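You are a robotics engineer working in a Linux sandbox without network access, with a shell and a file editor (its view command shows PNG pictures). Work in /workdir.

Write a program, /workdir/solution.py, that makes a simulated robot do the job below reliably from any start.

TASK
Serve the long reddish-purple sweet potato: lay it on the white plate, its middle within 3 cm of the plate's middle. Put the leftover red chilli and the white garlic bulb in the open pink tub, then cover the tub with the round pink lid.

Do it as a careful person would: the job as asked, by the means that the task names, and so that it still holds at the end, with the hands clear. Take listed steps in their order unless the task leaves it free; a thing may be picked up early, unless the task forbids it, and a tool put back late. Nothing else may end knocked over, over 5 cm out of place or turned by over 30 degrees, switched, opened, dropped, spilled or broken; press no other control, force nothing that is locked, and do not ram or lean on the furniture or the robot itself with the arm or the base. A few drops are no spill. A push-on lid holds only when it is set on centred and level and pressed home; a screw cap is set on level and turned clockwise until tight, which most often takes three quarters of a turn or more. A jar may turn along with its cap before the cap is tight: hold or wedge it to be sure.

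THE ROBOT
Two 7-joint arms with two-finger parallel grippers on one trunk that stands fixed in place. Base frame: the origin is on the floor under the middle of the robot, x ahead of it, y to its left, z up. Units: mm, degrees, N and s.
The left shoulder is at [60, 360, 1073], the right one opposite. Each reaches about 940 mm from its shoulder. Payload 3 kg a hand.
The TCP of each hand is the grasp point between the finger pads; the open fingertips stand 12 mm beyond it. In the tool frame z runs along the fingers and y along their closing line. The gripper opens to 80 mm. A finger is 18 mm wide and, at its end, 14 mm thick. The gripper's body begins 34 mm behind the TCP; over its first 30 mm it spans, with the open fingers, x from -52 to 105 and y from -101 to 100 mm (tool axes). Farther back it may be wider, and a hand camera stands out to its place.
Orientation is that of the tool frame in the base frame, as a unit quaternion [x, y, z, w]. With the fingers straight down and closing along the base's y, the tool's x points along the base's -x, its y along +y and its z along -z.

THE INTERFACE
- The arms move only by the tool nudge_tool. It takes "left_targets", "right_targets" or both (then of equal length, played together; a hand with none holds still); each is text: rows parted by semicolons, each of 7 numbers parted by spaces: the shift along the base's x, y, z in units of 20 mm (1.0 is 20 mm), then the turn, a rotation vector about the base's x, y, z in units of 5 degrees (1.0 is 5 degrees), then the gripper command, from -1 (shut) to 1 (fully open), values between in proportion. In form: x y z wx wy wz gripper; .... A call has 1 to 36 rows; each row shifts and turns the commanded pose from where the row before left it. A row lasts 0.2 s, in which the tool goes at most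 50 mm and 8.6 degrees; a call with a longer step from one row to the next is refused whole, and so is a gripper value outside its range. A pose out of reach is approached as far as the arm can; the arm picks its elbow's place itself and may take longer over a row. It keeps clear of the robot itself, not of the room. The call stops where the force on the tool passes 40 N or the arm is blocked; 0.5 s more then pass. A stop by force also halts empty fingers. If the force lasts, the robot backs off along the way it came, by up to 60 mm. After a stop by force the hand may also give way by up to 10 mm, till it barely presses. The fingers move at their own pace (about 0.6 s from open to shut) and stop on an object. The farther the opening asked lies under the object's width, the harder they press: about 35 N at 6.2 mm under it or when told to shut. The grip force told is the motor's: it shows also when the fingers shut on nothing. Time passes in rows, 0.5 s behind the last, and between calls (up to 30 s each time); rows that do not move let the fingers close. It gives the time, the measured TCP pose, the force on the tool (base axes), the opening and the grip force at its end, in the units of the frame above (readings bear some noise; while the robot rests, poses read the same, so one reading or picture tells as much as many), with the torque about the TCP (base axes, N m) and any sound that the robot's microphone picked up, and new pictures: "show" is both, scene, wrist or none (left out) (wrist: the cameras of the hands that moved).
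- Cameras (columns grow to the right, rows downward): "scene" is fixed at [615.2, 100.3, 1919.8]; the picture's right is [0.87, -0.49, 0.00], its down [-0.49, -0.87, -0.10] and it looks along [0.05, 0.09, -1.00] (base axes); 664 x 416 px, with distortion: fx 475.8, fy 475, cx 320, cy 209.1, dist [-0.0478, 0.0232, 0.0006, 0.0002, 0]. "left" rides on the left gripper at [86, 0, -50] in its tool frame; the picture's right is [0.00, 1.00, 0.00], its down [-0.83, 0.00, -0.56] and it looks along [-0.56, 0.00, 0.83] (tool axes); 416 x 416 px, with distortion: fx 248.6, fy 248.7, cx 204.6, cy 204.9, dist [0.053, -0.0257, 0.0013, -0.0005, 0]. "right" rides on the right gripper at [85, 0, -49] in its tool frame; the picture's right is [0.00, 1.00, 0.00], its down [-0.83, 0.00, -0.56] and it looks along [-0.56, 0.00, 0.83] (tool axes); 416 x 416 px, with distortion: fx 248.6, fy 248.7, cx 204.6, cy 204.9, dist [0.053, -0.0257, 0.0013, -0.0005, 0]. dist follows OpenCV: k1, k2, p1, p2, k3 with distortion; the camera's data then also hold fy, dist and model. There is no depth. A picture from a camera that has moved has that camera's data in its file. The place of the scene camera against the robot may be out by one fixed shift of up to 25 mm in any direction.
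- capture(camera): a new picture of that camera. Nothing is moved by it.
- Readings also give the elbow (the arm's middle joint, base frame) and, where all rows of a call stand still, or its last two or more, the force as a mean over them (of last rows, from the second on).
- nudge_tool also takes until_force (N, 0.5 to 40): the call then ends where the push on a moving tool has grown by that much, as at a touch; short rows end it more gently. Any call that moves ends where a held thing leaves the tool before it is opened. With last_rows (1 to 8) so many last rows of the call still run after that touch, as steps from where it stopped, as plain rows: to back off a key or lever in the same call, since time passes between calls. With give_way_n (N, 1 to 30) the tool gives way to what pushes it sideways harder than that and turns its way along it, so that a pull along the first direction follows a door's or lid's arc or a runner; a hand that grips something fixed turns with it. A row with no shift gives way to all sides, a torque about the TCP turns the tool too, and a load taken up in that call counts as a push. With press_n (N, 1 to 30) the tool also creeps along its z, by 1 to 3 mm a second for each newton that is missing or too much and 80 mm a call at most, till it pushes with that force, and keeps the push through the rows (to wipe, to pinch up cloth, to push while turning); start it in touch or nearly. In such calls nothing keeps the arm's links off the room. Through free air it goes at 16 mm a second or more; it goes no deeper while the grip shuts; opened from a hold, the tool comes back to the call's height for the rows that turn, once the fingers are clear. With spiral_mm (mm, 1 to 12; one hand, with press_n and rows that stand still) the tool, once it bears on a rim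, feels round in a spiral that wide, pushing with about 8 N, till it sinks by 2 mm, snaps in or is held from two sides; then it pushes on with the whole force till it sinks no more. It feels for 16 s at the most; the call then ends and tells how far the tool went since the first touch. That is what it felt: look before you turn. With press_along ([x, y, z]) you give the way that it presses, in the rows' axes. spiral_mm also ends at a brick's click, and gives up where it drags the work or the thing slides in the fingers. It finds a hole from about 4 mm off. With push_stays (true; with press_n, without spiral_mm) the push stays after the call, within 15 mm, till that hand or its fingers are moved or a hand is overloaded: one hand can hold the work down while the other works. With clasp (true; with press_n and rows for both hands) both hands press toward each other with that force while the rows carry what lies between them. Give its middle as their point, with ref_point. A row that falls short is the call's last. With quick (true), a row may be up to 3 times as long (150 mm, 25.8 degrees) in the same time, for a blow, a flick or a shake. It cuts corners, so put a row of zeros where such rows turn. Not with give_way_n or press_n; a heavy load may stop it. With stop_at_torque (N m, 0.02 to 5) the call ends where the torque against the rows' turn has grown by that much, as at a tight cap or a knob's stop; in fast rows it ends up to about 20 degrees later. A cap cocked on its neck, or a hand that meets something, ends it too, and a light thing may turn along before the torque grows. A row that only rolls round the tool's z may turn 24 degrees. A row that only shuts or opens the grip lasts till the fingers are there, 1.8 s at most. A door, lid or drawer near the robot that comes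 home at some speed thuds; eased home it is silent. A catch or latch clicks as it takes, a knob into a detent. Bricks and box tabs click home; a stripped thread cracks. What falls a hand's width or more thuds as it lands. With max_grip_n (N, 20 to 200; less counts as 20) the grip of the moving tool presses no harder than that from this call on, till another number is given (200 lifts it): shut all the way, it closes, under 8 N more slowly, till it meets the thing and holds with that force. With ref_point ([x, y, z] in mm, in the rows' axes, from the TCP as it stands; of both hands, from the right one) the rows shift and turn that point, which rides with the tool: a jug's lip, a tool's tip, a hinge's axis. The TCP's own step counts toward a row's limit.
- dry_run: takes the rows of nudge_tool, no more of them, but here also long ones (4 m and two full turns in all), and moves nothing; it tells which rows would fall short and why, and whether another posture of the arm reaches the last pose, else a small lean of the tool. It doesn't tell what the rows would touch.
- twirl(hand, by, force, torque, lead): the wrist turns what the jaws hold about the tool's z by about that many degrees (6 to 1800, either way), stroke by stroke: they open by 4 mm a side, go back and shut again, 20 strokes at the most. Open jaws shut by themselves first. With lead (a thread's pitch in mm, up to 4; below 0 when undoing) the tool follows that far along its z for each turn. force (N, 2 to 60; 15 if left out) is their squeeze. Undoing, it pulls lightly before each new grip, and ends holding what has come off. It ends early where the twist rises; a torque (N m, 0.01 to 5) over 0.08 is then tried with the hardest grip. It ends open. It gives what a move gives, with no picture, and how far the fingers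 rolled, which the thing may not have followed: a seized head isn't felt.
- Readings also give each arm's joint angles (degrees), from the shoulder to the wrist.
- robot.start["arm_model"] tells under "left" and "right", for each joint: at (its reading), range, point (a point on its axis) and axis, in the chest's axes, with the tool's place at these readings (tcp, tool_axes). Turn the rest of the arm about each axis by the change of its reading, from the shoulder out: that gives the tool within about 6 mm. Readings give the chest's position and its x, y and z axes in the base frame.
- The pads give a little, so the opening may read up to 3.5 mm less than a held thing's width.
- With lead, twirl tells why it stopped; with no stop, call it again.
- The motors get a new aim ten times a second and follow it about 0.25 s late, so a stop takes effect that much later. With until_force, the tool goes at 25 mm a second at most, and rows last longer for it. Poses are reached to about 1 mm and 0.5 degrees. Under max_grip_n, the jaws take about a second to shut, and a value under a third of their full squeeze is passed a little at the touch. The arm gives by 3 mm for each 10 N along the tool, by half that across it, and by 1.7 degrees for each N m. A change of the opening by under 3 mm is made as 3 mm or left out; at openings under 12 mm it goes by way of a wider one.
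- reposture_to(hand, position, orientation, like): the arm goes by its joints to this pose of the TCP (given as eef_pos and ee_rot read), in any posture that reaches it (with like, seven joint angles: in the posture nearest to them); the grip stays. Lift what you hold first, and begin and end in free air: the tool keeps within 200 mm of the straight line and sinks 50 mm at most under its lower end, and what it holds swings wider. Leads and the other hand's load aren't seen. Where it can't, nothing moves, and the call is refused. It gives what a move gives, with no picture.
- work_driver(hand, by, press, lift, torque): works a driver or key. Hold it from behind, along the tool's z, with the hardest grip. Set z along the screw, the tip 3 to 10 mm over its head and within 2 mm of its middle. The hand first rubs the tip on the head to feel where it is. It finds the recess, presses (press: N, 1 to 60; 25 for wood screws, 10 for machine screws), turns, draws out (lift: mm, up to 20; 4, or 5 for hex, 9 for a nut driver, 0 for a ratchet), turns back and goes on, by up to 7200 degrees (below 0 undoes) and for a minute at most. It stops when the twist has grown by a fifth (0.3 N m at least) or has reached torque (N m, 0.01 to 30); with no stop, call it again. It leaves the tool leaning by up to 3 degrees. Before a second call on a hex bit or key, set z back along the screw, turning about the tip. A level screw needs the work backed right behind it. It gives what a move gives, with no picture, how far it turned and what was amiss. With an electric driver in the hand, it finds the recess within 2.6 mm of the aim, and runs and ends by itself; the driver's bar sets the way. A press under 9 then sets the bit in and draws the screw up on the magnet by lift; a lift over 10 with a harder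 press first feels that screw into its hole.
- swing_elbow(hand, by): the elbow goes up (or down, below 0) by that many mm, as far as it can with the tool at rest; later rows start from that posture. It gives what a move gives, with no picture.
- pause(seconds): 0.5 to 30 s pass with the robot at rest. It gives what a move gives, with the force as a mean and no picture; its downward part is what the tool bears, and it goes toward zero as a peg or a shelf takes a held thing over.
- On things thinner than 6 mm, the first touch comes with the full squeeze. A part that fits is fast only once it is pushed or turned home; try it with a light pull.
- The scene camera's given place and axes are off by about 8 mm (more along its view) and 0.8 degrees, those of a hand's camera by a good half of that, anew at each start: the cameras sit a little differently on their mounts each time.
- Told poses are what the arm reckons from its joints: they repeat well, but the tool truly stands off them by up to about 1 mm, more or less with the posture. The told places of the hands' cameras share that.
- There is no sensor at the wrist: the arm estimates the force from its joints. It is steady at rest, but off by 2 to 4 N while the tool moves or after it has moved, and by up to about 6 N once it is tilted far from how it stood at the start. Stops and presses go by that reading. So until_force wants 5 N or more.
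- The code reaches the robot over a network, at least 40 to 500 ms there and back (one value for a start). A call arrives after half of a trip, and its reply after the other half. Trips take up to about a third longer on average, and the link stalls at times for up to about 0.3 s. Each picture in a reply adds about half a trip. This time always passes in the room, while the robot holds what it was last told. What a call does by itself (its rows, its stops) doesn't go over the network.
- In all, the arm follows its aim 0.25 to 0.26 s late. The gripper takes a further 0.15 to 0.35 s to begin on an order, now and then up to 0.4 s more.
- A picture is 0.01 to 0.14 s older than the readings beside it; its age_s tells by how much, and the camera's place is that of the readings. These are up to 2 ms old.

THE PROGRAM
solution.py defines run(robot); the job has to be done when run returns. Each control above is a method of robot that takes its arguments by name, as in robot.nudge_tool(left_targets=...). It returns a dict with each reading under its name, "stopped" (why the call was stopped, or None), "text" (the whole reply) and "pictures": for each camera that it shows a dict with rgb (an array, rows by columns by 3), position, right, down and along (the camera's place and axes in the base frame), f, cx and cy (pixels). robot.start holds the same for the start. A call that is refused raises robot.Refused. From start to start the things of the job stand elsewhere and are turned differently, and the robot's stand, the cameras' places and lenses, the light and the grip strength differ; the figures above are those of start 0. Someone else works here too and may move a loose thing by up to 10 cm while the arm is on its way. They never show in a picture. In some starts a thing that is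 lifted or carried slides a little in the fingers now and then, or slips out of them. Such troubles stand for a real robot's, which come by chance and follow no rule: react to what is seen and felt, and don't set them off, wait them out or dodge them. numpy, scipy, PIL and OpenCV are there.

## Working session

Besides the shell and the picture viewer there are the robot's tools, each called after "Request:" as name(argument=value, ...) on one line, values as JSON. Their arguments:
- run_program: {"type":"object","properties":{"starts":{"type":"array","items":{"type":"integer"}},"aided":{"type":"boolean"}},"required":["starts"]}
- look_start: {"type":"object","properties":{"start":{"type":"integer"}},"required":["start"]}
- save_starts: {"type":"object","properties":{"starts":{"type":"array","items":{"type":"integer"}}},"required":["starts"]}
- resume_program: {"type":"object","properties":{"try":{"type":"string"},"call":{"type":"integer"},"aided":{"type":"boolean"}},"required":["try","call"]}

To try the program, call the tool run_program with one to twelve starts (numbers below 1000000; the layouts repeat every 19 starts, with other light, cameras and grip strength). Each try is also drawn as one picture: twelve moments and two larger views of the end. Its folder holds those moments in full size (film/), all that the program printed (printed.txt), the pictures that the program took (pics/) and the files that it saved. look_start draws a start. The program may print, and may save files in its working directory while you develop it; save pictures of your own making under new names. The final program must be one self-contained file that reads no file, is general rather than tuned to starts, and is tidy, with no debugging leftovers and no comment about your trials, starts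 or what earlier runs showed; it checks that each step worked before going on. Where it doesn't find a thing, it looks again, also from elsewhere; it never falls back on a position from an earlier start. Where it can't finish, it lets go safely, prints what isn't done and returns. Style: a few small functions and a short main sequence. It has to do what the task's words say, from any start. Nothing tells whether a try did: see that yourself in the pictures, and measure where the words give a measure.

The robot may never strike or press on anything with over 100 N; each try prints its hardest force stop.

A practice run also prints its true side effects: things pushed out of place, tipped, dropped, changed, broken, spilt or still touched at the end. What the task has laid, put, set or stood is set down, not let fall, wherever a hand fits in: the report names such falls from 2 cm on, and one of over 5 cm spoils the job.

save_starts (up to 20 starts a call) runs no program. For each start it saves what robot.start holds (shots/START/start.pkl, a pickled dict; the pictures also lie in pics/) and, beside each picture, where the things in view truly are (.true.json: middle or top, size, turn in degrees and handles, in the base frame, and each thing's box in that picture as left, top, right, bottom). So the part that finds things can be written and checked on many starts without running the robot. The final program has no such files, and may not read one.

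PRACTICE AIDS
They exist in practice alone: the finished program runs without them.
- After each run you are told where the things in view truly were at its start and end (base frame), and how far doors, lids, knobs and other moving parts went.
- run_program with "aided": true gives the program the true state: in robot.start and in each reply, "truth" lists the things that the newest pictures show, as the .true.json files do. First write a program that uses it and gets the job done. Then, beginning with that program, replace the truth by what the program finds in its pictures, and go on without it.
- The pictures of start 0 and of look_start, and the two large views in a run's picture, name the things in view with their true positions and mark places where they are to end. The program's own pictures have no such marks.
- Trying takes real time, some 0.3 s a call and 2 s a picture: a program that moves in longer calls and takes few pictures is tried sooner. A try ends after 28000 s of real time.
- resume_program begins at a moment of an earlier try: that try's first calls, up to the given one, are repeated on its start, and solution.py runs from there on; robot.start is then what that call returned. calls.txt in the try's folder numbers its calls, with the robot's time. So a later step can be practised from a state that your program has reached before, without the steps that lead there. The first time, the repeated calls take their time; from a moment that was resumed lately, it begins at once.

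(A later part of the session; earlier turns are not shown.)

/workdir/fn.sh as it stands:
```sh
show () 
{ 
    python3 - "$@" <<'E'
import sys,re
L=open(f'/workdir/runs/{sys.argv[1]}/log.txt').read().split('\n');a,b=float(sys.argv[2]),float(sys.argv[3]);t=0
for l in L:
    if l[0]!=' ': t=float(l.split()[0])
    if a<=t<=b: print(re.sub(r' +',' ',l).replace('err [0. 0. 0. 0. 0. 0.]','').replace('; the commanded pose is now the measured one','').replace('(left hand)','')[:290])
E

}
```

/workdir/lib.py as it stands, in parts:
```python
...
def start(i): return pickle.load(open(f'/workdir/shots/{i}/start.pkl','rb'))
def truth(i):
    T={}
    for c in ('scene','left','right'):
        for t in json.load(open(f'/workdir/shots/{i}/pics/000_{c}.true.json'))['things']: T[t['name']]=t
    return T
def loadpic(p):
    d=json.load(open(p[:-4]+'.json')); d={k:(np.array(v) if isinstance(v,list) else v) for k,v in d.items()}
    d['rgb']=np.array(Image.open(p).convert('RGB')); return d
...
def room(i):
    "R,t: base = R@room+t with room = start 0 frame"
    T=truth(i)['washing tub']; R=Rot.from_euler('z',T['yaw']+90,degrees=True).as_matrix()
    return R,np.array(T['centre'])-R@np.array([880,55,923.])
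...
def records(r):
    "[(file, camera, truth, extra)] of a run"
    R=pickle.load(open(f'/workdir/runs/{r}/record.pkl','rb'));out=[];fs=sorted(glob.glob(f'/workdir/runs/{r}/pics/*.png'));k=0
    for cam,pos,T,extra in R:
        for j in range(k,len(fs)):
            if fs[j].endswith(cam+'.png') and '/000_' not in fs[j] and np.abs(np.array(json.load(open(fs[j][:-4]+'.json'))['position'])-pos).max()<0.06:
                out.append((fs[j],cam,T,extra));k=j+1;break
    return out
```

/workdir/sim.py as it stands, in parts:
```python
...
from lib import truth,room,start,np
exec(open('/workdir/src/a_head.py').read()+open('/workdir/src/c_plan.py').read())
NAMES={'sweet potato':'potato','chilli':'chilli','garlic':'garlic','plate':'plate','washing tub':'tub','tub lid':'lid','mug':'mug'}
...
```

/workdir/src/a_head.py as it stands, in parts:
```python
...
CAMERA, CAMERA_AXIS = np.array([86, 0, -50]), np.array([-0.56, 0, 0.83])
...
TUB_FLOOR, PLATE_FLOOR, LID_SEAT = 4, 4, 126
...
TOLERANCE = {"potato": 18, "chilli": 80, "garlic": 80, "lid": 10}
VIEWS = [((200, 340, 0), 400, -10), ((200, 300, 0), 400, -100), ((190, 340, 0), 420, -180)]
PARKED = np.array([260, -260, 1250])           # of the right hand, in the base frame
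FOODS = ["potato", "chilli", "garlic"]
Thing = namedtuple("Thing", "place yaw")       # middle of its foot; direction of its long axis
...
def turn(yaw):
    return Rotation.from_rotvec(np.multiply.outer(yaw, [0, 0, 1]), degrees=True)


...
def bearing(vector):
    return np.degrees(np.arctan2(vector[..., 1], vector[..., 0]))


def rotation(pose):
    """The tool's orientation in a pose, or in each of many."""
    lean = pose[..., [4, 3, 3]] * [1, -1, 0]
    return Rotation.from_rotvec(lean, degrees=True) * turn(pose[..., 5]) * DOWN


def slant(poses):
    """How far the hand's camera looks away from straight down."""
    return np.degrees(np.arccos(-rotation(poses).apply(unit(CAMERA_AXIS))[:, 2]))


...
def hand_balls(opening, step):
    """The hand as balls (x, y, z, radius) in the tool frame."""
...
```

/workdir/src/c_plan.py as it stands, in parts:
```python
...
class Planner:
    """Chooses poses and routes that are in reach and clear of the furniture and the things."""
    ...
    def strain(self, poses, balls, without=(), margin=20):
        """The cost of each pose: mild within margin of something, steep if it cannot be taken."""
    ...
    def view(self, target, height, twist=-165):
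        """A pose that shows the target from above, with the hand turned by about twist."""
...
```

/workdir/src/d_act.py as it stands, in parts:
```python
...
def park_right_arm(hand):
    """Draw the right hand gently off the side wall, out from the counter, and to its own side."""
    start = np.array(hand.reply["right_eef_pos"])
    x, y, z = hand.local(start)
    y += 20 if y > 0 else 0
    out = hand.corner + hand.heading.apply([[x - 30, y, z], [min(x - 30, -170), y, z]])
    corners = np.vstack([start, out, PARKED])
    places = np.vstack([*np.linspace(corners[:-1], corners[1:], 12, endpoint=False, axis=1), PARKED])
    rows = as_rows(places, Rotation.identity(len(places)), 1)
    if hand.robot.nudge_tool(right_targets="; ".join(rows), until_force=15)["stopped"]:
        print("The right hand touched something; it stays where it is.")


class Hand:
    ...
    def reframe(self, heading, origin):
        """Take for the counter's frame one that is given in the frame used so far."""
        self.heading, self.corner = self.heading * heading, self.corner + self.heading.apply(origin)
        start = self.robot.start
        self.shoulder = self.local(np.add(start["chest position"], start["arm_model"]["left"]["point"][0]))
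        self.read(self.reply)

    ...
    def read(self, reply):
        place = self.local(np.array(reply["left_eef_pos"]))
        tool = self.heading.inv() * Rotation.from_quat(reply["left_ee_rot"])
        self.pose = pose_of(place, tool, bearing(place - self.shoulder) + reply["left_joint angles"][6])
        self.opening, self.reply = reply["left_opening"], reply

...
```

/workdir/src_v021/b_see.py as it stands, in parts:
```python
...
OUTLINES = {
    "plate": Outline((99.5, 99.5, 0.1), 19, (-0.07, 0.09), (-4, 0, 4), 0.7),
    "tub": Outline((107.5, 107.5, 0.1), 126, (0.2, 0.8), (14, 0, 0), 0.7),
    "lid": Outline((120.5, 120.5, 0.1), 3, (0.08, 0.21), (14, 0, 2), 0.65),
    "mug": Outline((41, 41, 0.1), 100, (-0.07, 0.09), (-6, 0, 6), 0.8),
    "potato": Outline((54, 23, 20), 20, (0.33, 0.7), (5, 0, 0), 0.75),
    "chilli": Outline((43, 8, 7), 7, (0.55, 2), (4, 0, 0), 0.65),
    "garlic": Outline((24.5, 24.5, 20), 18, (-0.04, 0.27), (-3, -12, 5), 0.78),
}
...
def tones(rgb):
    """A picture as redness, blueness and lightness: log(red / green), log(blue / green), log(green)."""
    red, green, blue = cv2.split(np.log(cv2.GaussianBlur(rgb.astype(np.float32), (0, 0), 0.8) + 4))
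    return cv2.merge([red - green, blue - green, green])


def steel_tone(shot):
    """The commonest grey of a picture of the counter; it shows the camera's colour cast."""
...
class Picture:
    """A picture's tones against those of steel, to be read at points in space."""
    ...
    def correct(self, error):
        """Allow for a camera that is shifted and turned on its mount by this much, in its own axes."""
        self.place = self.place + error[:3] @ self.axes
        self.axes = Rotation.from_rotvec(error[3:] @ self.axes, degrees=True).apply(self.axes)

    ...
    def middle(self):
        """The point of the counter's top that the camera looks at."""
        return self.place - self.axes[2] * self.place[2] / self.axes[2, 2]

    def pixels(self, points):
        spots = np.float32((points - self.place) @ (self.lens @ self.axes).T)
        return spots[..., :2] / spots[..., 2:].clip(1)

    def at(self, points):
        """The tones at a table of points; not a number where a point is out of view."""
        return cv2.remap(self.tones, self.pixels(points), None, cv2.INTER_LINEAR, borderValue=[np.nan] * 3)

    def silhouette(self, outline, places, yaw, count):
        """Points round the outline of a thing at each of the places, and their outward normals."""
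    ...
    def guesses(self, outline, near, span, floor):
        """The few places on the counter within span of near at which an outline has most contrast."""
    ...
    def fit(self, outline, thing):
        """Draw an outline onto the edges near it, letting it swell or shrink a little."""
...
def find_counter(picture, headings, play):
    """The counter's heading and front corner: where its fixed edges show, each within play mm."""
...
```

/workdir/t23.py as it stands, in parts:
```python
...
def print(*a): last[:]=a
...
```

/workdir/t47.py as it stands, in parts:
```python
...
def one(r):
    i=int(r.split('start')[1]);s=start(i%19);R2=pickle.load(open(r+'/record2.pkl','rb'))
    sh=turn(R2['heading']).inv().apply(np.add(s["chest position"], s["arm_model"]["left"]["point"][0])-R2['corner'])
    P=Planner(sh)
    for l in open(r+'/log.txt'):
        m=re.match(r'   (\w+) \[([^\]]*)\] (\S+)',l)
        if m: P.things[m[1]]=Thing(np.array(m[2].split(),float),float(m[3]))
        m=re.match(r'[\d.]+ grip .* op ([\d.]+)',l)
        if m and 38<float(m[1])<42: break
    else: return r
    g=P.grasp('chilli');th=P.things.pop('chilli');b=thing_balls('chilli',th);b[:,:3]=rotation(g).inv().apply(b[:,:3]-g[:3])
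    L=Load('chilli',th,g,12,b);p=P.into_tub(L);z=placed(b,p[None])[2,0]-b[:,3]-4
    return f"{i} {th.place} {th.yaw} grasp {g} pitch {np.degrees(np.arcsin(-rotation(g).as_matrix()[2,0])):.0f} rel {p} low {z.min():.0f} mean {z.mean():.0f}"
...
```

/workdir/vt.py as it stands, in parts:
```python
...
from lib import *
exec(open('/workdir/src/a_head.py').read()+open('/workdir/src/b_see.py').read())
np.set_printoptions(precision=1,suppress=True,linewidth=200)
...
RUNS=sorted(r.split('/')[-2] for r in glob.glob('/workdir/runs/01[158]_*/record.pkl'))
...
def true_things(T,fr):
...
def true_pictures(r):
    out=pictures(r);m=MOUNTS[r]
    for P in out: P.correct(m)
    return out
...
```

View /workdir/v/m.png

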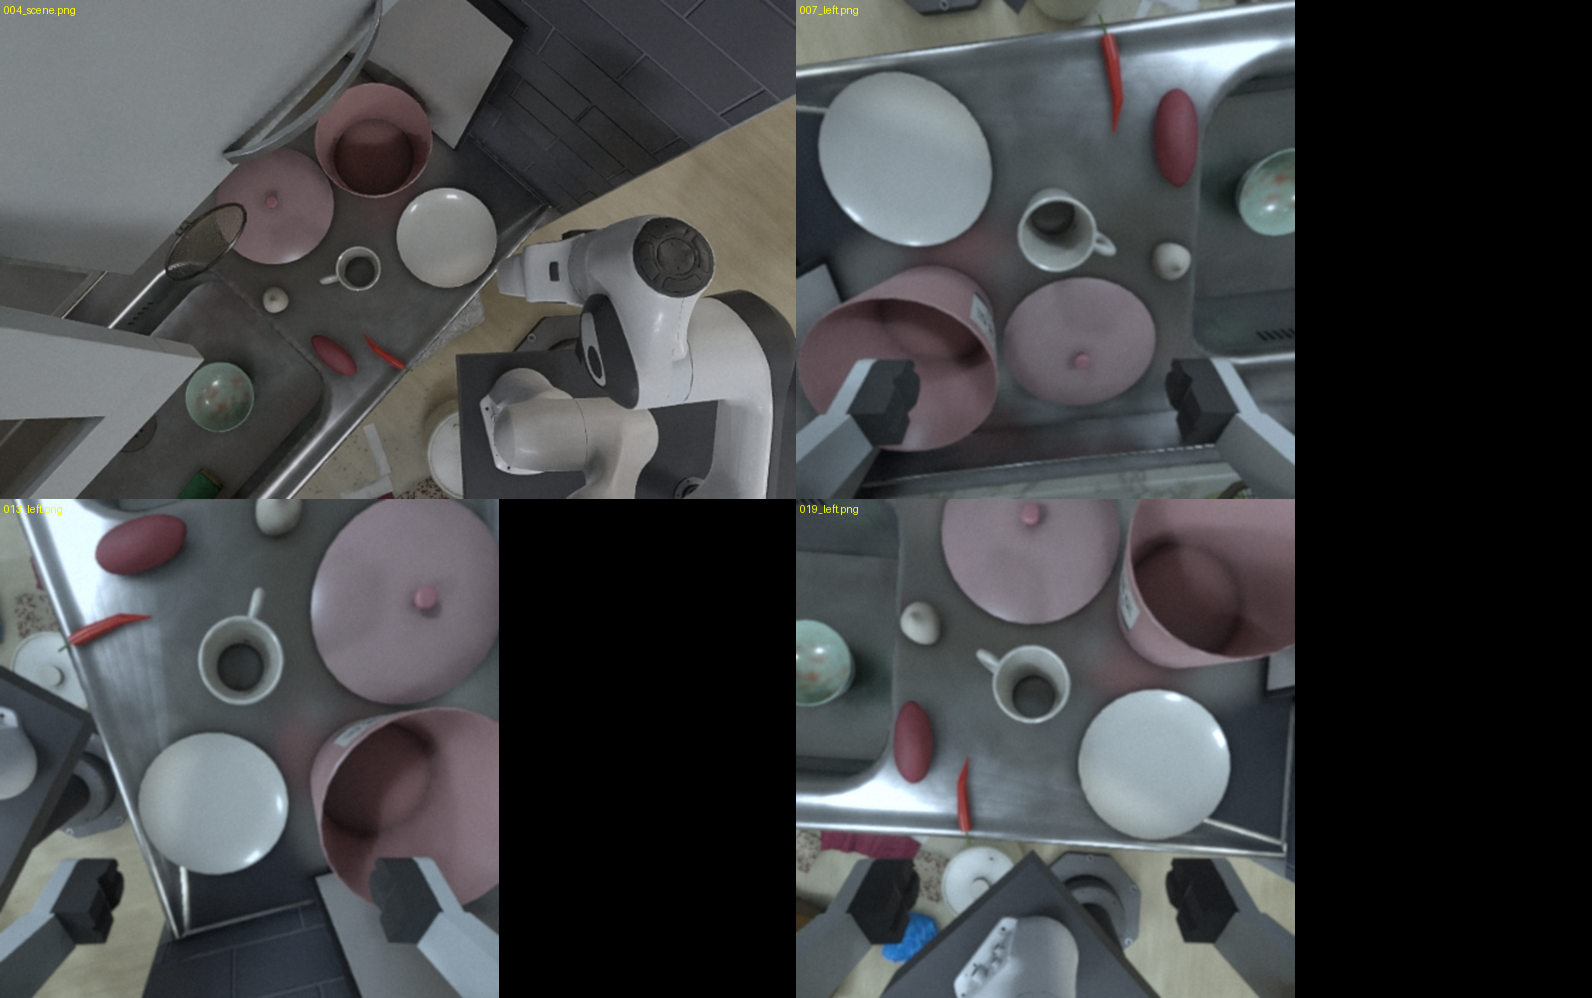

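```bash
cd /workdir; cat > rp.py <<'E'
exec(open('/workdir/vt.py').read())
def replay(r):
    "pictures of an unaided run, in its final frame"
    R=pickle.load(open(f'/workdir/runs/{r}/record2.pkl','rb'));fs=[f for f in sorted(glob.glob(f'/workdir/runs/{r}/pics/*.png')) if '/000_' not in f];greys={};out=[];k=0
    for cam,pos,op,pose in R['pics']:
        while not(fs[k].endswith(cam+'.png') and np.abs(np.array(json.load(open(fs[k][:-4]+'.json'))['position'])-pos).max()<0.06): k+=1
        s=loadpic(fs[k]);P=Picture(s,greys.setdefault(cam,steel_tone(s)));P.file=fs[k];k+=1
        P.reframe(turn(R['heading']),R['corner']);P.correct(R['errors'][cam]);P.cam,P.pose,P.opening=cam,pose,op
        if cam=='left':
            gap=max(op/2-4,0);(l,t),(rr,_)=P.pixels(pose[:3]+rotation(pose).apply([[13,-gap,12],[13,gap,12]])).astype(int)
            if len(out)>4: P.tones[t:,:l]=P.tones[t:,rr:]=np.nan
            else: P.tones[296:,:110]=P.tones[296:,300:]=np.nan
        out.append(P)
    return out
E
cat > t48.py <<'E'
exec(open('rp.py').read())
Ps=replay('022_start53');o=OUTLINES['tub']
for P in Ps:
    print(P.file,[(g.place,round(P.fit(o,g).found,2)) for g in P.guesses(o,P.place,np.inf,0)],P.fit(o,Thing(np.array([337,162.,0]),0)))
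P=Ps[1];pts,n=P.silhouette(o,np.array([[337,162.,0]]),0,24);np.set_printoptions(precision=2)
print((P.at(pts-6*n))[0,:,0]);print((P.at(pts+6*n))[0,:,0])
E
python3 t48.py
```

```text
/workdir/runs/022_start53/pics/001_scene.png [(array([337.3, 155.9,   0. ]), np.float64(0.7)), (array([344. , 169.3,   0. ]), np.float64(0.71)), (array([344. , 142.4,   0. ]), np.float64(0.69))] Sighting(found=np.float64(0.7111111111111111), shown=np.float64(1.0), thing=Thing(place=array([340.3, 158.1,   0. ]), yaw=np.float64(-1.1987745313419257e-18)))
/workdir/runs/022_start53/pics/004_scene.png [(array([337.3, 155.9,   0. ]), np.float64(0.69)), (array([344. , 169.3,   0. ]), np.float64(0.69)), (array([323.8, 162.6,   0. ]), np.float64(0.68))] Sighting(found=np.float64(0.6888888888888889), shown=np.float64(1.0), thing=Thing(place=array([340. , 157.9,   0. ]), yaw=np.float64(0.0)))
/workdir/runs/022_start53/pics/007_left.png [(array([344. , 162.6,   0. ]), np.float64(0.46)), (array([330.6, 169.3,   0. ]), np.float64(0.44)), (array([337.3, 149.2,   0. ]), np.float64(0.44))] Sighting(found=np.float64(0.4444444444444444), shown=np.float64(0.6333333333333333), thing=Thing(place=array([341.2, 158.8,   0. ]), yaw=np.float64(-8.892875183523924e-19)))
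/workdir/runs/022_start53/pics/013_left.png [(array([337.3, 155.9,   0. ]), np.float64(0.38)), (array([350.7, 162.6,   0. ]), np.float64(0.38)), (array([317.1, 243.2,   0. ]), np.float64(0.19))] Sighting(found=np.float64(0.37777777777777777), shown=np.float64(0.45555555555555555), thing=Thing(place=array([341.2, 158.7,   0. ]), yaw=np.float64(0.0)))
/workdir/runs/022_start53/pics/019_left.png [(array([337.3, 162.6,   0. ]), np.float64(0.33)), (array([243.2, 216.3,   0. ]), np.float64(0.09)), (array([297. , 249.9,   0. ]), np.float64(0.19))] Sighting(found=np.float64(0.3111111111111111), shown=np.float64(0.3888888888888889), thing=Thing(place=array([340.1, 158.7,   0. ]), yaw=np.float64(0.0)))
/workdir/runs/022_start53/pics/023_left.png [(array([337.3, 162.6,   0. ]), np.float64(0.33)), (array([297. , 243.2,   0. ]), np.float64(0.13)), (array([303.7, 256.7,   0. ]), np.float64(0.16))] Sighting(found=np.float64(0.3333333333333333), shown=np.float64(0.3888888888888889), thing=Thing(place=array([340.1, 159. ,   0. ]), yaw=np.float64(0.0)))
/workdir/runs/022_start53/pics/029_left.png [(array([337.3, 155.9,   0. ]), np.float64(0.41)), (array([350.7, 162.6,   0. ]), np.float64(0.41)), (array([317.1, 182.8,   0. ]), np.float64(0.17))] Sighting(found=np.float64(0.4111111111111111), shown=np.float64(0.5), thing=Thing(place=array([340.8, 159. ,   0. ]), yaw=np.float64(1.925929944387236e-34)))
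/workdir/runs/022_start53/pics/035_left.png [(array([337.3, 162.6,   0. ]), np.float64(0.52)), (array([344. , 149.2,   0. ]), np.float64(0.51)), (array([323.8, 169.3,   0. ]), np.float64(0.52))] Sighting(found=np.float64(0.5222222222222223), shown=np.float64(0.6333333333333333), thing=Thing(place=array([341.1, 158.6,   0. ]), yaw=np.float64(0.0)))
/workdir/runs/022_start53/pics/036_scene.png [(array([344. , 155.9,   0. ]), np.float64(0.43)), (array([330.6, 162.6,   0. ]), np.float64(0.48)), (array([350.7, 142.4,   0. ]), np.float64(0.31))] Sighting(found=np.float64(0.43333333333333335), shown=np.float64(1.0), thing=Thing(place=array([337.2, 154.2,   0. ]), yaw=np.float64(0.0)))
[0.09 0.18 0.26 0.27 0.27 0.29 0.29 0.32 0.35 0.33 0.37 0.31 0.38 0.37 0.36 0.3  0.27 0.28 0.26 0.26 0.25 0.23 0.23 0.21]
[-0.    0.02  0.05  0.05  0.06  0.19  0.23  0.13  0.16  0.22  0.28  0.24  0.12  0.07  0.05  0.08  0.03  0.17  0.28  0.21  0.08  0.11  0.05  0.03]
```

```bash
cd /workdir; cat > t49.py <<'E'
exec(open('vt.py').read())
from multiprocessing import Pool
def best(P,name):
    o=OUTLINES[name]
    return [P.fit(o,g) for fl in ([0,LID_SEAT] if name=='lid' else [0]) for g in P.guesses(o,P.place,np.inf,fl)]
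def judge(P,T,tag):
    out=[]
    for n in OUTLINES:
        if n not in T: continue
        S=best(P,n);d=lambda s:norm((s.thing.place-T[n].place)[:2])+(abs(s.thing.place[2]-T[n].place[2])>50)*99
        tr=max([s.found for s in S if d(s)<22],default=0);fa=max([(s.found,*s.thing.place.round()) for s in S if d(s)>=30],default=(0,))
        out.append((n,tag,tr,P.fit(OUTLINES[n],T[n]).shown,fa,P.file))
    return out
def one(r):
    out=[]
    if isinstance(r,int):
        s=start(r);R,t=room(r%19);fr=(Rot.from_matrix(R),t+R@[543,-104,860]);shot=s['pictures']['scene'];P=Picture(shot,steel_tone(shot));P.reframe(*fr);P.file=r
        return judge(P,true_things(truth(r).values(),fr),'scene')
    T={}
    for P in true_pictures(r):
        T.update(P.truth)
        if not P.held and P.place[2]>300 and all(t.place[2]==0 for k,t in T.items() if k in('chilli','garlic')): out+=judge(P,T,'hand')
    return out
if __name__=='__main__':
    A=sum(Pool(2).map(one,list(range(39))+[r for r in RUNS if r!='018_start10']),[]);np.set_printoptions(precision=2);pickle.dump(A,open('sc.pkl','wb'))
    for key in sorted({a[:2] for a in A}):
        B=[a for a in A if a[:2]==key];t=np.array([a[2] for a in B if a[3]>.97]);f=sorted([a[4] for a in B])[::-1]
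        print(key,OUTLINES[key[0]].needed,len(t),np.percentile(t,[0,5,15,50,90]) if len(t) else '','false',np.round([x[0] for x in f[:5]],2),np.array(f[0][1:]))
E
export OMP_NUM_THREADS=1 OPENBLAS_NUM_THREADS=1; time python3 t49.py
```

```text
('chilli', 'hand') 0.65 60 [0.74 0.77 0.78 0.81 0.86] false [0.63 0.62 0.62 0.62 0.62] [128. 180.   0.]
('chilli', 'scene') 0.65 39 [0.   0.   0.73 0.8  0.86] false [0.83 0.8  0.79 0.71 0.6 ] [ 75. 392.   0.]
('garlic', 'hand') 0.78 38 [0.8  0.84 0.86 0.99 1.  ] false [0.72 0.72 0.72 0.71 0.71] [322. 229.   0.]
('garlic', 'scene') 0.78 39 [0.   0.   0.   0.99 1.  ] false [1.   0.69 0.69 0.69 0.68] [281. 472.   0.]
('lid', 'hand') 0.65 1 [0.98 0.98 0.98 0.98 0.98] false [0.27 0.27 0.26 0.24 0.24] [272. 363. 126.]
('lid', 'scene') 0.65 39 [0.   0.   0.   0.84 0.91] false [0.82 0.77 0.63 0.6  0.53] [413. 402.   0.]
('mug', 'hand') 0.8 41 [0.93 0.94 0.96 0.97 0.98] false [0.6  0.56 0.54 0.53 0.52] [211. 125.   0.]
('mug', 'scene') 0.8 19 [0.   0.   0.58 0.92 0.98] false [0.9  0.59 0.58 0.54 0.54] [192. 380.   0.]
('plate', 'hand') 0.7 40 [0.92 0.93 0.99 1.   1.  ] false [0.42 0.36 0.33 0.31 0.3 ] [151. 376.   0.]
('plate', 'scene') 0.7 39 [0. 0. 0. 1. 1.] false [0.41 0.33 0.33 0.31 0.31] [151. 391.   0.]
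('potato', 'hand') 0.75 44 [0.92 0.94 0.94 1.   1.  ] false [0.52 0.46 0.46 0.44 0.43] [358. 189.   0.]
('potato', 'scene') 0.75 39 [0.   0.   0.66 1.   1.  ] false [1.   0.56 0.42 0.41 0.38] [102. 470.   0.]
('tub', 'hand') 0.7 0  false [0.36 0.29 0.27 0.27 0.26] [253. 193.   0.]
('tub', 'scene') 0.7 39 [0.   0.   0.   0.9  0.96] false [0.51 0.39 0.36 0.33 0.32] [276. 173.   0.]
real	0m55.892s
user	1m34.556s
sys	0m3.015s
```

```bash
cd /workdir; . fn.sh; show 022_start46 105 245 | grep -v swing | cut -c1-215
```

```text
105.7 move [ 71.3 444.7 86.4 1.5 -22.5 -80. ] err [ 0.6 0.6 -0. -0.1 0.3 -0.2] F [-0.1, 0.1, 0.2] q [ -78. -26. -1. 164. 23. 56. -130.] op 40.0 
109.1 move [ 69.6 443.6 17. 1.9 -23. -79.5] err [-1. -0.5 0.6 0.2 -0.2 0.3] F [-1.2, -0.2, 1.1] q [ -74. -14. -4. 166. 30. 42. -137.] op 40.0 
111.2 grip [ 69.6 443.5 16.8 1.9 -23. -79.5]  F [-0.6, -0.4, 1.3] q [ -74. -14. -4. 166. 30. 42. -137.] op 13.6 
112.4 move [ 69.8 443.3 36. 1.7 -22.9 -79.5] err [ 0.1 -0.1 -0.8 -0.2 0. 0. ] F [0.8, -0.2, -1.8] q [ -75. -18. -4. 166. 27. 46. -134.] op 13.6 
117.3 move [ 181.1 453.5 164.7 8.9 -4.5 -122.6] err [ 0.1 -0.3 0.9 -0.1 0.1 0.2] F [-0.8, 0.7, 0.5] q [ -71. -25. 4. 154. 13. 46. -153.] op 13.6 
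120.6 move [ 285.5 344.8 204.9 17.6 16.1 -172.8] err [-0.4 0.1 -0.6 0.3 -0.3 -0.5] F [0.2, 0.3, -1.1] q [ -66. -19. 21. 145. -16. 36. -162.] op 13.6 
123.8 move [ 353.3 198.3 195. 20.9 25.1 -193.4] err [-0.2 0.3 0.7 0. -0.1 -0.3] F [0.2, -0.7, 2.1] q [ -62. -0. 35. 126. -41. 50. -148.] op 13.6 
 PIC 10 left
125.5 move [ 353.9 197.6 194.9 20.7 25.3 -192.9] err [ 0.4 -0.4 0.6 -0.2 0. 0.2] F [0.1, -0.7, 0.8] q [ -62. -0. 36. 126. -41. 50. -148.] op 13.6 
131.8 move [ 354.4 197.5 63.1 21.2 24.9 -193. ] err [ 0.9 -0.6 5.8 0.3 -0.4 0.1] F [1.5, -0.1, 1.5] q [ -62. 16. 35. 128. -63. 44. -128.] op 13.6 stopped in row 28 : the force on the tool changed by as much as was a
133.0 move [ 353.9 197.6 62.3 21.1 24.7 -193.2] err [ 0.4 -0.5 5. 0.2 -0.6 -0. ] F [-0.4, 1.5, 1.2] q [ -62. 16. 35. 128. -63. 44. -128.] op 13.6 stopped in row 2 : the force on the tool changed by as much as was as
 REL
134.4 grip [ 353.6 197.4 61.9 21. 25.7 -193.1]  F [-0.3, 0.0, 1.3] q [ -62. 16. 35. 127. -63. 45. -127.] op 21.6 
135.9 grip [ 353.6 197.4 61.9 21. 25.7 -193.1]  F [-0.3, -0.1, 1.2] q [ -62. 16. 35. 127. -63. 45. -127.] op 4.8 
139.3 move [ 353.1 198.1 195.2 20.6 25.3 -193.3] err [-0.3 -0. 0.9 -0.3 0.1 -0.2] F [0.7, 0.5, 0.3] q [ -63. -0. 37. 126. -41. 50. -148.] op 4.8 
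141.1 move [ 246.9 180.9 253.1 34.5 -6. -183.9] err [ 0.8 0.2 -1. -0.1 -0.3 -0. ] F [1.4, -1.6, -0.8] q [ -42. -31. 15. 155. 7. 20. -171.] op 4.8 
144.3 grip [ 246.7 180.9 253.3 34.3 -5.9 -184. ]  F [0.7, -1.6, 0.2] q [ -42. -31. 15. 155. 7. 20. -171.] op 80.0 
 PIC 11 left
 tub [323.9 165. 0. ] -0 moved 11.1
 potato [114.6 184.6 0. ] 124 moved 2.3
 chilli [338.5 213. 0. ] 152 moved 53.9
146.2 grip [ 246.7 180.9 253.3 34.4 -5.9 -184. ]  F [0.7, -1.6, 0.2] q [ -42. -31. 15. 155. 7. 20. -171.] op 72.0 
151.6 move [ 278.8 506.4 92.1 0.4 0.1 -142.5] err [0.2 0.6 1.1 0.3 0.1 0.3] F [0.2, -0.1, -0.4] q [ -60. 4. -7. 134. 1. 43. -164.] op 72.0 
 PIC 12 left
 garlic [279.3 507. 0. ] 0 moved 1.5
153.4 move [ 279.4 507.2 90.9 -0.1 -0.1 -143.1] err [ 0.1 0.2 -0.1 -0.2 -0.1 -0.3] F [-1.3, -0.1, 1.0] q [ -60. 4. -7. 133. 1. 43. -165.] op 72.0 
156.8 move [ 279.5 506.6 21. -0.1 -0.1 -142.6] err [ 0.2 -0.5 0. -0.2 -0.1 0.2] F [-0.1, 1.7, -0.3] q [ -60. 12. -7. 135. 3. 33. -166.] op 72.0 
158.8 grip [ 279.3 506.6 20.8 -0.1 -0.1 -142.6]  F [-0.2, 1.8, -0.4] q [ -60. 12. -7. 135. 3. 33. -166.] op 49.4 
160.0 move [ 279.3 506.7 40.9 -0.1 -0.1 -142.6] err [-0.1 0.1 0.1 0. 0. 0. ] F [0.3, -0.2, -0.6] q [ -59. 10. -7. 135. 2. 36. -166.] op 49.4 
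164.4 move [ 292.4 377.8 135.7 10.3 13.8 -177.9] err [-0.3 -0.1 -0.1 -0.1 0.2 -0.2] F [-0.3, 1.3, 0.2] q [ -50. -7. 0. 142. -22. 35. -165.] op 49.4 
167.4 move [ 340. 208.4 190.4 18.9 24.8 -206.3] err [-0.4 -0. 0.8 0.1 0.1 -0.1] F [0.1, -0.1, 0.2] q [ -44. -2. 17. 128. -39. 50. -163.] op 49.4 
 PIC 13 left
169.1 move [ 340.7 208.9 189.3 18.9 24.9 -206.2] err [ 0.3 0.5 -0.3 0.1 0.1 -0. ] F [0.0, -0.9, 1.1] q [ -44. -2. 17. 128. -39. 50. -163.] op 49.4 
175.6 move [ 341.3 208.7 58.2 18.7 24.8 -206.3] err [ 0.9 0.3 5.6 -0.1 0.1 -0.1] F [-0.1, -0.7, 1.0] q [ -42. 12. 14. 130. -55. 40. -146.] op 49.4 stopped in row 28 : the force on the tool changed by as much as was 
176.6 move [ 341. 208.5 58.7 19. 24.6 -206.2] err [ 0.5 0.1 6.1 0.2 -0.1 -0. ] F [0.8, -0.2, 2.0] q [ -42. 12. 14. 131. -55. 39. -146.] op 49.4 stopped in row 2 : the force on the tool changed by as much as was aske
 REL
178.2 grip [ 341. 208.5 58.8 18.4 24.4 -206.2]  F [0.0, 0.0, 0.1] q [ -42. 12. 14. 131. -54. 39. -147.] op 57.2 
179.7 grip [ 341. 208.5 58.7 18.4 24.4 -206.2]  F [-0.1, 0.0, 0.0] q [ -42. 12. 14. 131. -54. 39. -147.] op 41.2 
183.1 move [ 340.6 208.4 190.1 18.9 24.5 -206.2] err [ 0.2 0. 0.5 0.1 -0.2 -0. ] F [1.1, 0.0, -0.2] q [ -42. -2. 15. 128. -39. 50. -163.] op 41.2 
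184.9 move [ 242.3 184.8 255.5 33.2 -5.2 -184.3] err [-0.6 0.2 -0.6 0.1 0.3 -0. ] F [-0.8, 0.6, 0.6] q [ -32. -31. 4. 155. -6. 23. -162.] op 41.2 
187.3 grip [ 242.6 185.3 255.3 33.1 -5. -184.3]  F [-1.7, 0.7, -0.2] q [ -32. -31. 4. 155. -7. 23. -162.] op 80.0 
 PIC 14 left
 plate [116.2 184.7 0. ] 0 moved 2.8
 tub [322.6 166. 0. ] 0 moved 1.7
 lid [412. 367.5 0. ] -0 moved 0.8
 potato [115. 184.7 0. ] 124 moved 1.8
 chilli [344.4 192.3 0. ] 162 moved 21.4
 garlic [338.2 223.3 0. ] -0 moved 60.0
189.8 grip [ 242.6 185.2 255.3 33.1 -5. -184.3]  F [-1.8, 0.6, -0.2] q [ -32. -31. 4. 155. -7. 23. -162.] op 48.0 
194.8 move [ 259.3 239.9 239.2 30.5 2.4 -111.4] err [ 0. 0.1 0.1 0.3 -0.2 0.2] F [0.4, -1.4, 2.1] q [ -53. -30. 19. 153. 3. 25. -102.] op 48.0 
198.9 move [294.9 304.3 209.1 27.4 9.9 -39.1] err [-0.4 0.1 0.3 0.1 -0.2 0.3] F [0.8, -0.7, 0.6] q [-59. -20. 16. 149. -14. 24. -25.] op 48.0 
202.6 move [412.6 367.2 109.7 24.4 17.5 32.3] err [ 0.5 -0.3 -1.3 -0. -0.1 -0.1] F [0.4, 0.6, -0.4] q [-77. 13. 27. 126. -54. 25. 73.] op 48.0 
 PIC 15 left
 lid [416.5 369.4 0. ] 0 moved 4.9
204.4 move [416.4 369.1 111.4 24.4 17.5 32.3] err [-0.2 -0.2 0.4 -0. -0.1 -0.1] F [0.1, -0.1, 0.8] q [-77. 13. 27. 125. -54. 25. 72.] op 48.0 
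207.9 move [416.6 369.6 41. 24.5 17.4 32.3] err [ 0.1 0.3 0. 0.1 -0.2 -0.1] F [1.2, 0.4, 1.2] q [-72. 22. 20. 123. -69. 22. 86.] op 48.0 
209.5 grip [416.5 369.4 41. 24.9 17.7 32.3]  F [0.2, -0.3, 1.7] q [-71. 22. 20. 123. -70. 22. 87.] op 22.6 
210.7 move [416.3 369.6 60.5 24.9 17.7 32.3] err [-0.1 0.3 -0.5 0. 0. 0. ] F [-1.3, -0.7, 1.4] q [-72. 19. 21. 124. -66. 22. 83.] op 22.6 
216.3 move [323.5 165.9 212.6 29.7 6.4 8.8] err [ 1. -0.1 0.6 -0.2 0.4 0.4] F [0.2, -0.9, 1.2] q [-66. -13. 38. 140. -16. 25. 41.] op 22.6 
218.1 move [322.6 165.9 212.1 30. 6. 8.1] err [ 0.1 -0.1 0.1 0.1 -0.1 -0.2] F [1.2, -1.2, -0.1] q [-65. -13. 37. 140. -16. 24. 39.] op 22.6 
221.1 move [321.9 165.8 165. 29.8 5.8 8.1] err [-0.6 -0.2 10. -0.1 -0.3 -0.2] F [-0.2, 0.9, 2.2] q [-70. -8. 42. 142. -28. 19. 50.] op 22.8 stopped in row 12 : the force on the tool changed by as much as was asked; 
222.2 move [322.9 165.4 163.8 29.9 6. 8.6] err [ 0.4 -0.6 8.8 0. -0.1 0.3] F [-1.3, -0.2, 3.9] q [-71. -8. 42. 142. -29. 19. 51.] op 23.0 stopped in row 3 : the force on the tool changed by as much as was asked; the
223.0 move [322.6 165.4 164.8 29.8 6. 8.6] err [-0.3 0. -1. -0.1 0. -0. ] F [-1.1, 0.1, -0.5] q [-71. -8. 42. 142. -28. 19. 51.] op 23.0 
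224.5 grip [322.7 165.3 165.3 29.9 6. 8.6]  F [-0.5, 0.0, 0.9] q [-71. -8. 42. 142. -28. 19. 51.] op 45.0 
226.1 move [322.5 165.4 235.3 29.8 6. 8.6] err [-0.2 0.1 0. -0.1 0. 0. ] F [-0.4, -0.6, 0.3] q [-62. -15. 35. 138. -13. 28. 37.] op 45.0 
229.9 move [254.3 214.5 288.6 32.2 1.9 -59.7] err [-0. 0.4 -0.2 0.2 0.1 -0.5] F [0.3, -1.8, 1.4] q [-39. -32. 8. 149. -9. 32. -39.] op 45.0 
233.4 move [ 230.5 228.2 353.4 34. -2.6 -124.4] err [-0.3 0.9 -0. -0.1 -0.3 -0.3] F [0.2, -0.8, 0.7] q [-21. -41. -10. 146. -19. 42. -98.] op 45.0 
236.6 move [ 228.5 187.5 374.5 36. -5.8 -184.8] err [-0.4 -0.3 0.6 0. 0.3 0.1] F [0.5, 0.0, 0.6] q [ -5. -42. -18. 144. -29. 44. -147.] op 45.0 
239.2 grip [ 228.9 187.6 374.3 36.1 -6. -185. ]  F [-0.5, -0.1, 2.1] q [ -17. -40. -8. 144. -18. 41. -155.] op 80.0 
 PIC 16 left
 plate [116. 184.3 0. ] 0 moved 0.4
 potato [115.5 184.5 0. ] 125 moved 1.5
 lid [322.3 158. 126. ] 0 moved 8.0
241.7 move [ 78.7 199.1 273.7 23.8 -5.5 -189.2] err [-0.3 0.5 -0.1 0.3 0. 0.1] F [-0.2, 0.5, -0.3] q [ -14. -66. -5. 166. -13. 57. -156.] op 80.0 
 PIC 17 left
 plate [113.6 185.7 0. ] 0 moved 2.8
 potato [114.8 185.7 0. ] 128 moved 2.3
```

```bash
cd /workdir; cat > ed.py <<'E'
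def sub(f,a,b):
    s=open(f).read(); assert s.count(a)==1,(f,a,s.count(a)); open(f,'w').write(s.replace(a,b))
A,B,C,D='src/a_head.py','src/b_see.py','src/c_plan.py','src/d_act.py'
E
python3 - <<'E'
exec(open('ed.py').read())
sub(B,'(0.2, 0.8), (14, 0, 0), 0.7)','(0.2, 0.8), (14, 0, 0), 0.6)')
sub(B,'(4, 0, 0), 0.65)','(4, 0, 0), 0.68)')
sub(B,'(-3, -12, 5), 0.78)','(-3, -12, 5), 0.77)')
sub(A,'VIEWS = [((200, 340, 0), 400, -10), ((200, 300, 0), 400, -100), ((190, 340, 0), 420, -180)]','VIEWS = [((200, 340, 0), 400, -10), ((200, 300, 0), 400, -100),\n         ((310, 200, 0), 420, -165), ((190, 340, 0), 420, -180)]')
E
./mk.sh dev
cat > t50.py <<'E'
from vt import *
exec(open('src/c_plan.py').read());np.set_printoptions(precision=0)
for i in (0,4,5,6,8,12):
    s=start(i);R,t=room(i%19);fr=(Rot.from_matrix(R),t+R@[543,-104,860])
    sh=fr[0].inv().apply(np.add(s["chest position"], s["arm_model"]["left"]["point"][0])-fr[1]);P=Planner(sh)
    for v in VIEWS:
        p=P.view(*v);print(i,p,p[:3]+rotation(p).apply(CAMERA),slant(p[None]),P.strain(p[None],hand_balls(80,30)))
E
python3 t50.py
```

```text
963 solution.py
0 [176. 328. 318. -12.   9. -22.] [108. 351. 387.] [20.] [0.]
0 [ 177.  275.  322.   12.   20. -116.] [201. 328. 402.] [11.] [0.]
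0 [ 222.  226.  332.   33.   -6. -186.] [267. 225. 421.] [3.] [0.]
0 [  96.  358.  331.   34.   -6. -191.] [138. 350. 421.] [0.] [0.]
4 [184. 318. 329. -13.  12. -26.] [121. 343. 402.] [18.] [0.]
4 [ 175.  279.  324.   13.   19. -119.] [201. 332. 404.] [11.] [0.]
4 [ 222.  230.  333.   33.   -8. -189.] [266. 227. 422.] [3.] [0.]
4 [  97.  358.  332.   33.   -7. -192.] [139. 349. 421.] [0.] [0.]
5 [184. 322. 324. -13.  11. -24.] [120. 346. 396.] [18.] [0.]
5 [ 174.  274.  323.   12.   20. -116.] [198. 327. 404.] [10.] [0.]
5 [ 222.  229.  332.   33.   -8. -189.] [266. 225. 421.] [2.] [0.]
5 [  97.  355.  332.   33.   -6. -192.] [140. 345. 421.] [1.] [0.]
6 [181. 327. 324. -14.   7. -14.] [112. 341. 394.] [19.] [0.]
6 [ 180.  273.  324.    9.   21. -109.] [197. 330. 404.] [11.] [0.]
6 [ 219.  218.  332.   33.   -3. -181.] [263. 220. 421.] [3.] [0.]
6 [  96.  345.  331.   34.   -2. -183.] [139. 344. 420.] [0.] [0.]
8 [179. 340. 328. -14.   1.  -5.] [108. 346. 397.] [20.] [0.]
8 [ 192.  267.  323.    5.   23. -103.] [205. 324. 404.] [10.] [0.]
8 [ 221.  219.  332.   33.   -3. -181.] [265. 223. 421.] [3.] [0.]
8 [  95.  333.  331.   34.    2. -176.] [138. 335. 421.] [0.] [0.]
12 [180. 333. 331. -14.   4.  -8.] [109. 340. 400.] [20.] [0.]
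12 [ 184.  269.  323.    7.   23. -102.] [195. 327. 403.] [11.] [0.]
12 [ 221.  215.  336.   33.   -2. -179.] [266. 219. 425.] [3.] [0.]
12 [  97.  336.  332.   34.    1. -177.] [140. 338. 421.] [0.] [0.]
```

Request:
save_starts(starts=[900,901,902,903,904,905,906,907,908,909,910,911,912,913,914,915,916,917,918,919])

```text
shots/900: start.pkl, pics/000_scene.true.json, pics/000_right.true.json, pics/000_left.true.json
shots/901: start.pkl, pics/000_scene.true.json, pics/000_right.true.json, pics/000_left.true.json
shots/902: start.pkl, pics/000_scene.true.json, pics/000_right.true.json, pics/000_left.true.json
shots/903: start.pkl, pics/000_scene.true.json, pics/000_right.true.json, pics/000_left.true.json
shots/904: start.pkl, pics/000_scene.true.json, pics/000_right.true.json, pics/000_left.true.json
shots/905: start.pkl, pics/000_scene.true.json, pics/000_right.true.json, pics/000_left.true.json
shots/906: start.pkl, pics/000_scene.true.json, pics/000_right.true.json, pics/000_left.true.json
shots/907: start.pkl, pics/000_scene.true.json, pics/000_right.true.json, pics/000_left.true.json
shots/908: start.pkl, pics/000_scene.true.json, pics/000_right.true.json, pics/000_left.true.json
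shots/909: start.pkl, pics/000_scene.true.json, pics/000_right.true.json, pics/000_left.true.json
shots/910: start.pkl, pics/000_scene.true.json, pics/000_right.true.json, pics/000_left.true.json
shots/911: start.pkl, pics/000_scene.true.json, pics/000_right.true.json, pics/000_left.true.json
shots/912: start.pkl, pics/000_scene.true.json, pics/000_right.true.json, pics/000_left.true.json
shots/913: start.pkl, pics/000_scene.true.json, pics/000_right.true.json, pics/000_left.true.json
shots/914: start.pkl, pics/000_scene.true.json, pics/000_right.true.json, pics/000_left.true.json
shots/915: start.pkl, pics/000_scene.true.json, pics/000_right.true.json, pics/000_left.true.json
shots/916: start.pkl, pics/000_scene.true.json, pics/000_right.true.json, pics/000_left.true.json
shots/917: start.pkl, pics/000_scene.true.json, pics/000_right.true.json, pics/000_left.true.json
shots/918: start.pkl, pics/000_scene.true.json, pics/000_right.true.json, pics/000_left.true.json
shots/919: start.pkl, pics/000_scene.true.json, pics/000_right.true.json, pics/000_left.true.json
```

Request:
save_starts(starts=[920,921,922,923,924,925,926,927,928,929,930,931,932,933,934,935,936,937,939,943])

```text
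shots/920: start.pkl, pics/000_scene.true.json, pics/000_right.true.json, pics/000_left.true.json
shots/921: start.pkl, pics/000_scene.true.json, pics/000_right.true.json, pics/000_left.true.json
shots/922: start.pkl, pics/000_scene.true.json, pics/000_right.true.json, pics/000_left.true.json
shots/923: start.pkl, pics/000_scene.true.json, pics/000_right.true.json, pics/000_left.true.json
shots/924: start.pkl, pics/000_scene.true.json, pics/000_right.true.json, pics/000_left.true.json
shots/925: start.pkl, pics/000_scene.true.json, pics/000_right.true.json, pics/000_left.true.json
shots/926: start.pkl, pics/000_scene.true.json, pics/000_right.true.json, pics/000_left.true.json
shots/927: start.pkl, pics/000_scene.true.json, pics/000_right.true.json, pics/000_left.true.json
shots/928: start.pkl, pics/000_scene.true.json, pics/000_right.true.json, pics/000_left.true.json
shots/929: start.pkl, pics/000_scene.true.json, pics/000_right.true.json, pics/000_left.true.json
shots/930: start.pkl, pics/000_scene.true.json, pics/000_right.true.json, pics/000_left.true.json
shots/931: start.pkl, pics/000_scene.true.json, pics/000_right.true.json, pics/000_left.true.json
shots/932: start.pkl, pics/000_scene.true.json, pics/000_right.true.json, pics/000_left.true.json
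shots/933: start.pkl, pics/000_scene.true.json, pics/000_right.true.json, pics/000_left.true.json
shots/934: start.pkl, pics/000_scene.true.json, pics/000_right.true.json, pics/000_left.true.json
shots/935: start.pkl, pics/000_scene.true.json, pics/000_right.true.json, pics/000_left.true.json
shots/936: start.pkl, pics/000_scene.true.json, pics/000_right.true.json, pics/000_left.true.json
shots/937: start.pkl, pics/000_scene.true.json, pics/000_right.true.json, pics/000_left.true.json
shots/939: start.pkl, pics/000_scene.true.json, pics/000_right.true.json, pics/000_left.true.json
shots/943: start.pkl, pics/000_scene.true.json, pics/000_right.true.json, pics/000_left.true.json
```

```bash
cd /workdir; cat > t51.py <<'E'
src=open('vt.py').read().replace("open('/workdir/src/b_see.py').read()","open('/workdir/src/b_see.py').read().replace('    if score.max() < 4:','    global SC;SC=(score,points)\\n    if score.max() < 4:')")
exec(src)
from multiprocessing import Pool
def one(i):
    s=start(i);R,t=room(i%19);fr=(Rot.from_matrix(R),t+R@[543,-104,860]);shot=s['pictures']['scene'];P=Picture(shot,steel_tone(shot));P.reframe(turn(0),np.array([0,0,860]))
    try: h,c=find_counter(P,bearing(P.middle())+np.arange(-55,35,.5),6)
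    except Trouble as e: return f'{i} {e} {SC[0].max()}'
    sc,pts=SC;second=sc[norm(pts-c,axis=-1)>40].max()
    hands=[fr[0].inv().apply(np.array(s[k+'_eef_pos'])-fr[1]).round() for k in('right','left')]
    return f"{i} L{i%19} dh {(h*fr[0].inv()).as_rotvec(degrees=True)[2]:.1f} rel {h.as_rotvec(degrees=True)[2]-bearing(P.middle()):.0f} err {fr[0].inv().apply(c+[0,0,860]-fr[1])[:2].round()} score {sc.max():.1f} second {second:.1f} {hands[0]} {hands[1]}"
with Pool(2) as p:
    for r in p.imap(one,list(range(900,938))+[939,943]): print(r)
E
export OMP_NUM_THREADS=1 OPENBLAS_NUM_THREADS=1; time python3 t51.py
```

```text
900 L7 dh 0.9 rel -4 err [20.  2.] score 8.3 second 5.6 [-134.   62.  369.] [-105.  426.  436.]
901 L8 dh -0.1 rel -14 err [ 15. -10.] score 7.7 second 5.8 [-135. -223.  440.] [107. 607. 428.]
902 L9 dh 0.3 rel -10 err [ 19. -15.] score 7.9 second 5.5 [-134.   65.  438.] [-165.  469.  409.]
903 L10 dh -0.4 rel -10 err [-11. -13.] score 8.6 second 5.7 [-108.   87.  350.] [ 39. 452. 436.]
904 L11 dh 0.7 rel -22 err [26. 11.] score 8.5 second 5.5 [-108.  -12.  443.] [ 37. 509. 383.]
905 L12 dh 0.4 rel -14 err [-2.  8.] score 7.6 second 5.6 [-159. -193.  368.] [ 57. 607. 425.]
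906 L13 dh 0.6 rel -14 err [ 1. -1.] score 8.5 second 6.3 [-84.  77. 420.] [-63. 478. 401.]
907 L14 dh -0.3 rel -23 err [  4. -14.] score 7.7 second 5.5 [-109.   30.  409.] [-23. 401. 387.]
908 L15 dh -0.1 rel -14 err [-10.   3.] score 8.5 second 6.3 [-141. -166.  362.] [ 58. 607. 401.]
909 L16 dh 0.0 rel -18 err [10. -6.] score 8.5 second 6.8 [-109.   71.  426.] [-22. 450. 346.]
910 L17 dh -0.9 rel -14 err [ 6. 13.] score 7.5 second 4.7 [-84.  68. 399.] [-26. 439. 427.]
911 L18 dh 0.0 rel -14 err [-12.   2.] score 7.5 second 5.6 [-134.   66.  409.] [-17. 441. 441.]
912 L0 dh -0.4 rel -14 err [16. 15.] score 8.5 second 6.1 [-134.   66.  349.] [-123.  437.  367.]
913 L1 dh -0.3 rel -15 err [16. 16.] score 6.6 second 4.6 [-58.  84. 348.] [-75. 526. 346.]
914 L2 dh -0.2 rel -14 err [-10.   5.] score 7.7 second 5.6 [-137.   41.  339.] [-130.  426.  386.]
915 L3 dh -0.5 rel -16 err [-16.   3.] score 7.8 second 5.4 [-134.   75.  443.] [-47. 483. 356.]
916 L4 dh -0.7 rel -12 err [-18.  -6.] score 7.9 second 4.7 [-32.  95. 405.] [-48. 475. 406.]
917 L5 dh -0.2 rel -15 err [-1. -4.] score 8.8 second 5.6 [-84.  73. 391.] [-50. 452. 368.]
918 L6 dh 0.2 rel -22 err [-6. 10.] score 7.7 second 5.5 [-109.   31.  339.] [ -5. 538. 357.]
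919 L7 dh 0.1 rel -7 err [ -3. -12.] score 6.6 second 5.5 [-58.  80. 359.] [-37. 562. 358.]
920 L8 dh 0.1 rel -16 err [ 1. -4.] score 7.6 second 6.0 [-154. -126.  398.] [107. 607. 380.]
921 L9 dh 0.5 rel -10 err [ 18. -11.] score 6.3 second 4.0 [-59.  78. 374.] [ -8. 543. 426.]
922 L10 dh 0.6 rel -14 err [ 3. 13.] score 8.6 second 6.2 [-107.   88.  376.] [ 21. 523. 397.]
923 L11 dh -0.5 rel -18 err [-4. -1.] score 8.5 second 5.1 [-108.   -9.  399.] [ -3. 432. 412.]
924 L12 dh 0.3 rel -14 err [-12. -12.] score 8.5 second 5.5 [-153. -185.  372.] [ 57. 606. 385.]
925 L13 dh -0.2 rel -16 err [13.  1.] score 8.8 second 6.2 [-84.  65. 343.] [-60. 420. 386.]
926 L14 dh -0.8 rel -22 err [12. 11.] score 7.6 second 5.7 [-107.    4.  438.] [ -6. 446. 375.]
927 L15 dh 0.2 rel -16 err [ -5. -17.] score 7.0 second 5.9 [-186. -225.  435.] [ 57. 607. 430.]
928 L16 dh 0.8 rel -14 err [20.  2.] score 8.5 second 5.7 [-108.   88.  346.] [ -4. 452. 389.]
929 L17 dh 0.3 rel -15 err [1. 5.] score 8.3 second 6.5 [-87.  46. 341.] [ 39. 552. 392.]
930 L18 dh 0.3 rel -12 err [-8.  3.] score 7.6 second 5.4 [-134.   72.  398.] [  1. 520. 403.]
931 L0 dh -0.1 rel -16 err [2. 5.] score 8.6 second 5.9 [-143.   13.  366.] [-74. 408. 439.]
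932 L1 dh -1.0 rel -14 err [-1. 16.] score 6.7 second 4.3 [-143.   14.  390.] [-44. 507. 338.]
933 L2 dh 0.4 rel -16 err [ 32. -20.] score 7.6 second 5.3 [-59.  79. 385.] [-140.  440.  430.]
934 L3 dh -0.2 rel -16 err [-9.  1.] score 8.2 second 5.6 [-142.   16.  405.] [ -1. 532. 406.]
935 L4 dh -0.1 rel -12 err [6. 1.] score 8.1 second 5.4 [-109.   70.  341.] [ 10. 438. 369.]
936 L5 dh 0.1 rel -19 err [  4. -10.] score 8.5 second 5.1 [ -8.  92. 393.] [-34. 486. 420.]
937 L6 dh -1.1 rel -28 err [-17.  -8.] score 8.2 second 5.4 [-108.    3.  401.] [ -1. 418. 378.]
939 L8 dh 0.2 rel -21 err [-21.   4.] score 8.0 second 5.8 [-109. -193.  360.] [ 41. 195. 403.]
943 L12 dh -0.0 rel -16 err [ -8. -18.] score 7.9 second 5.6 [-170. -206.  376.] [ 57. 607. 372.]
real	0m29.600s
user	0m53.726s
sys	0m1.377s
```

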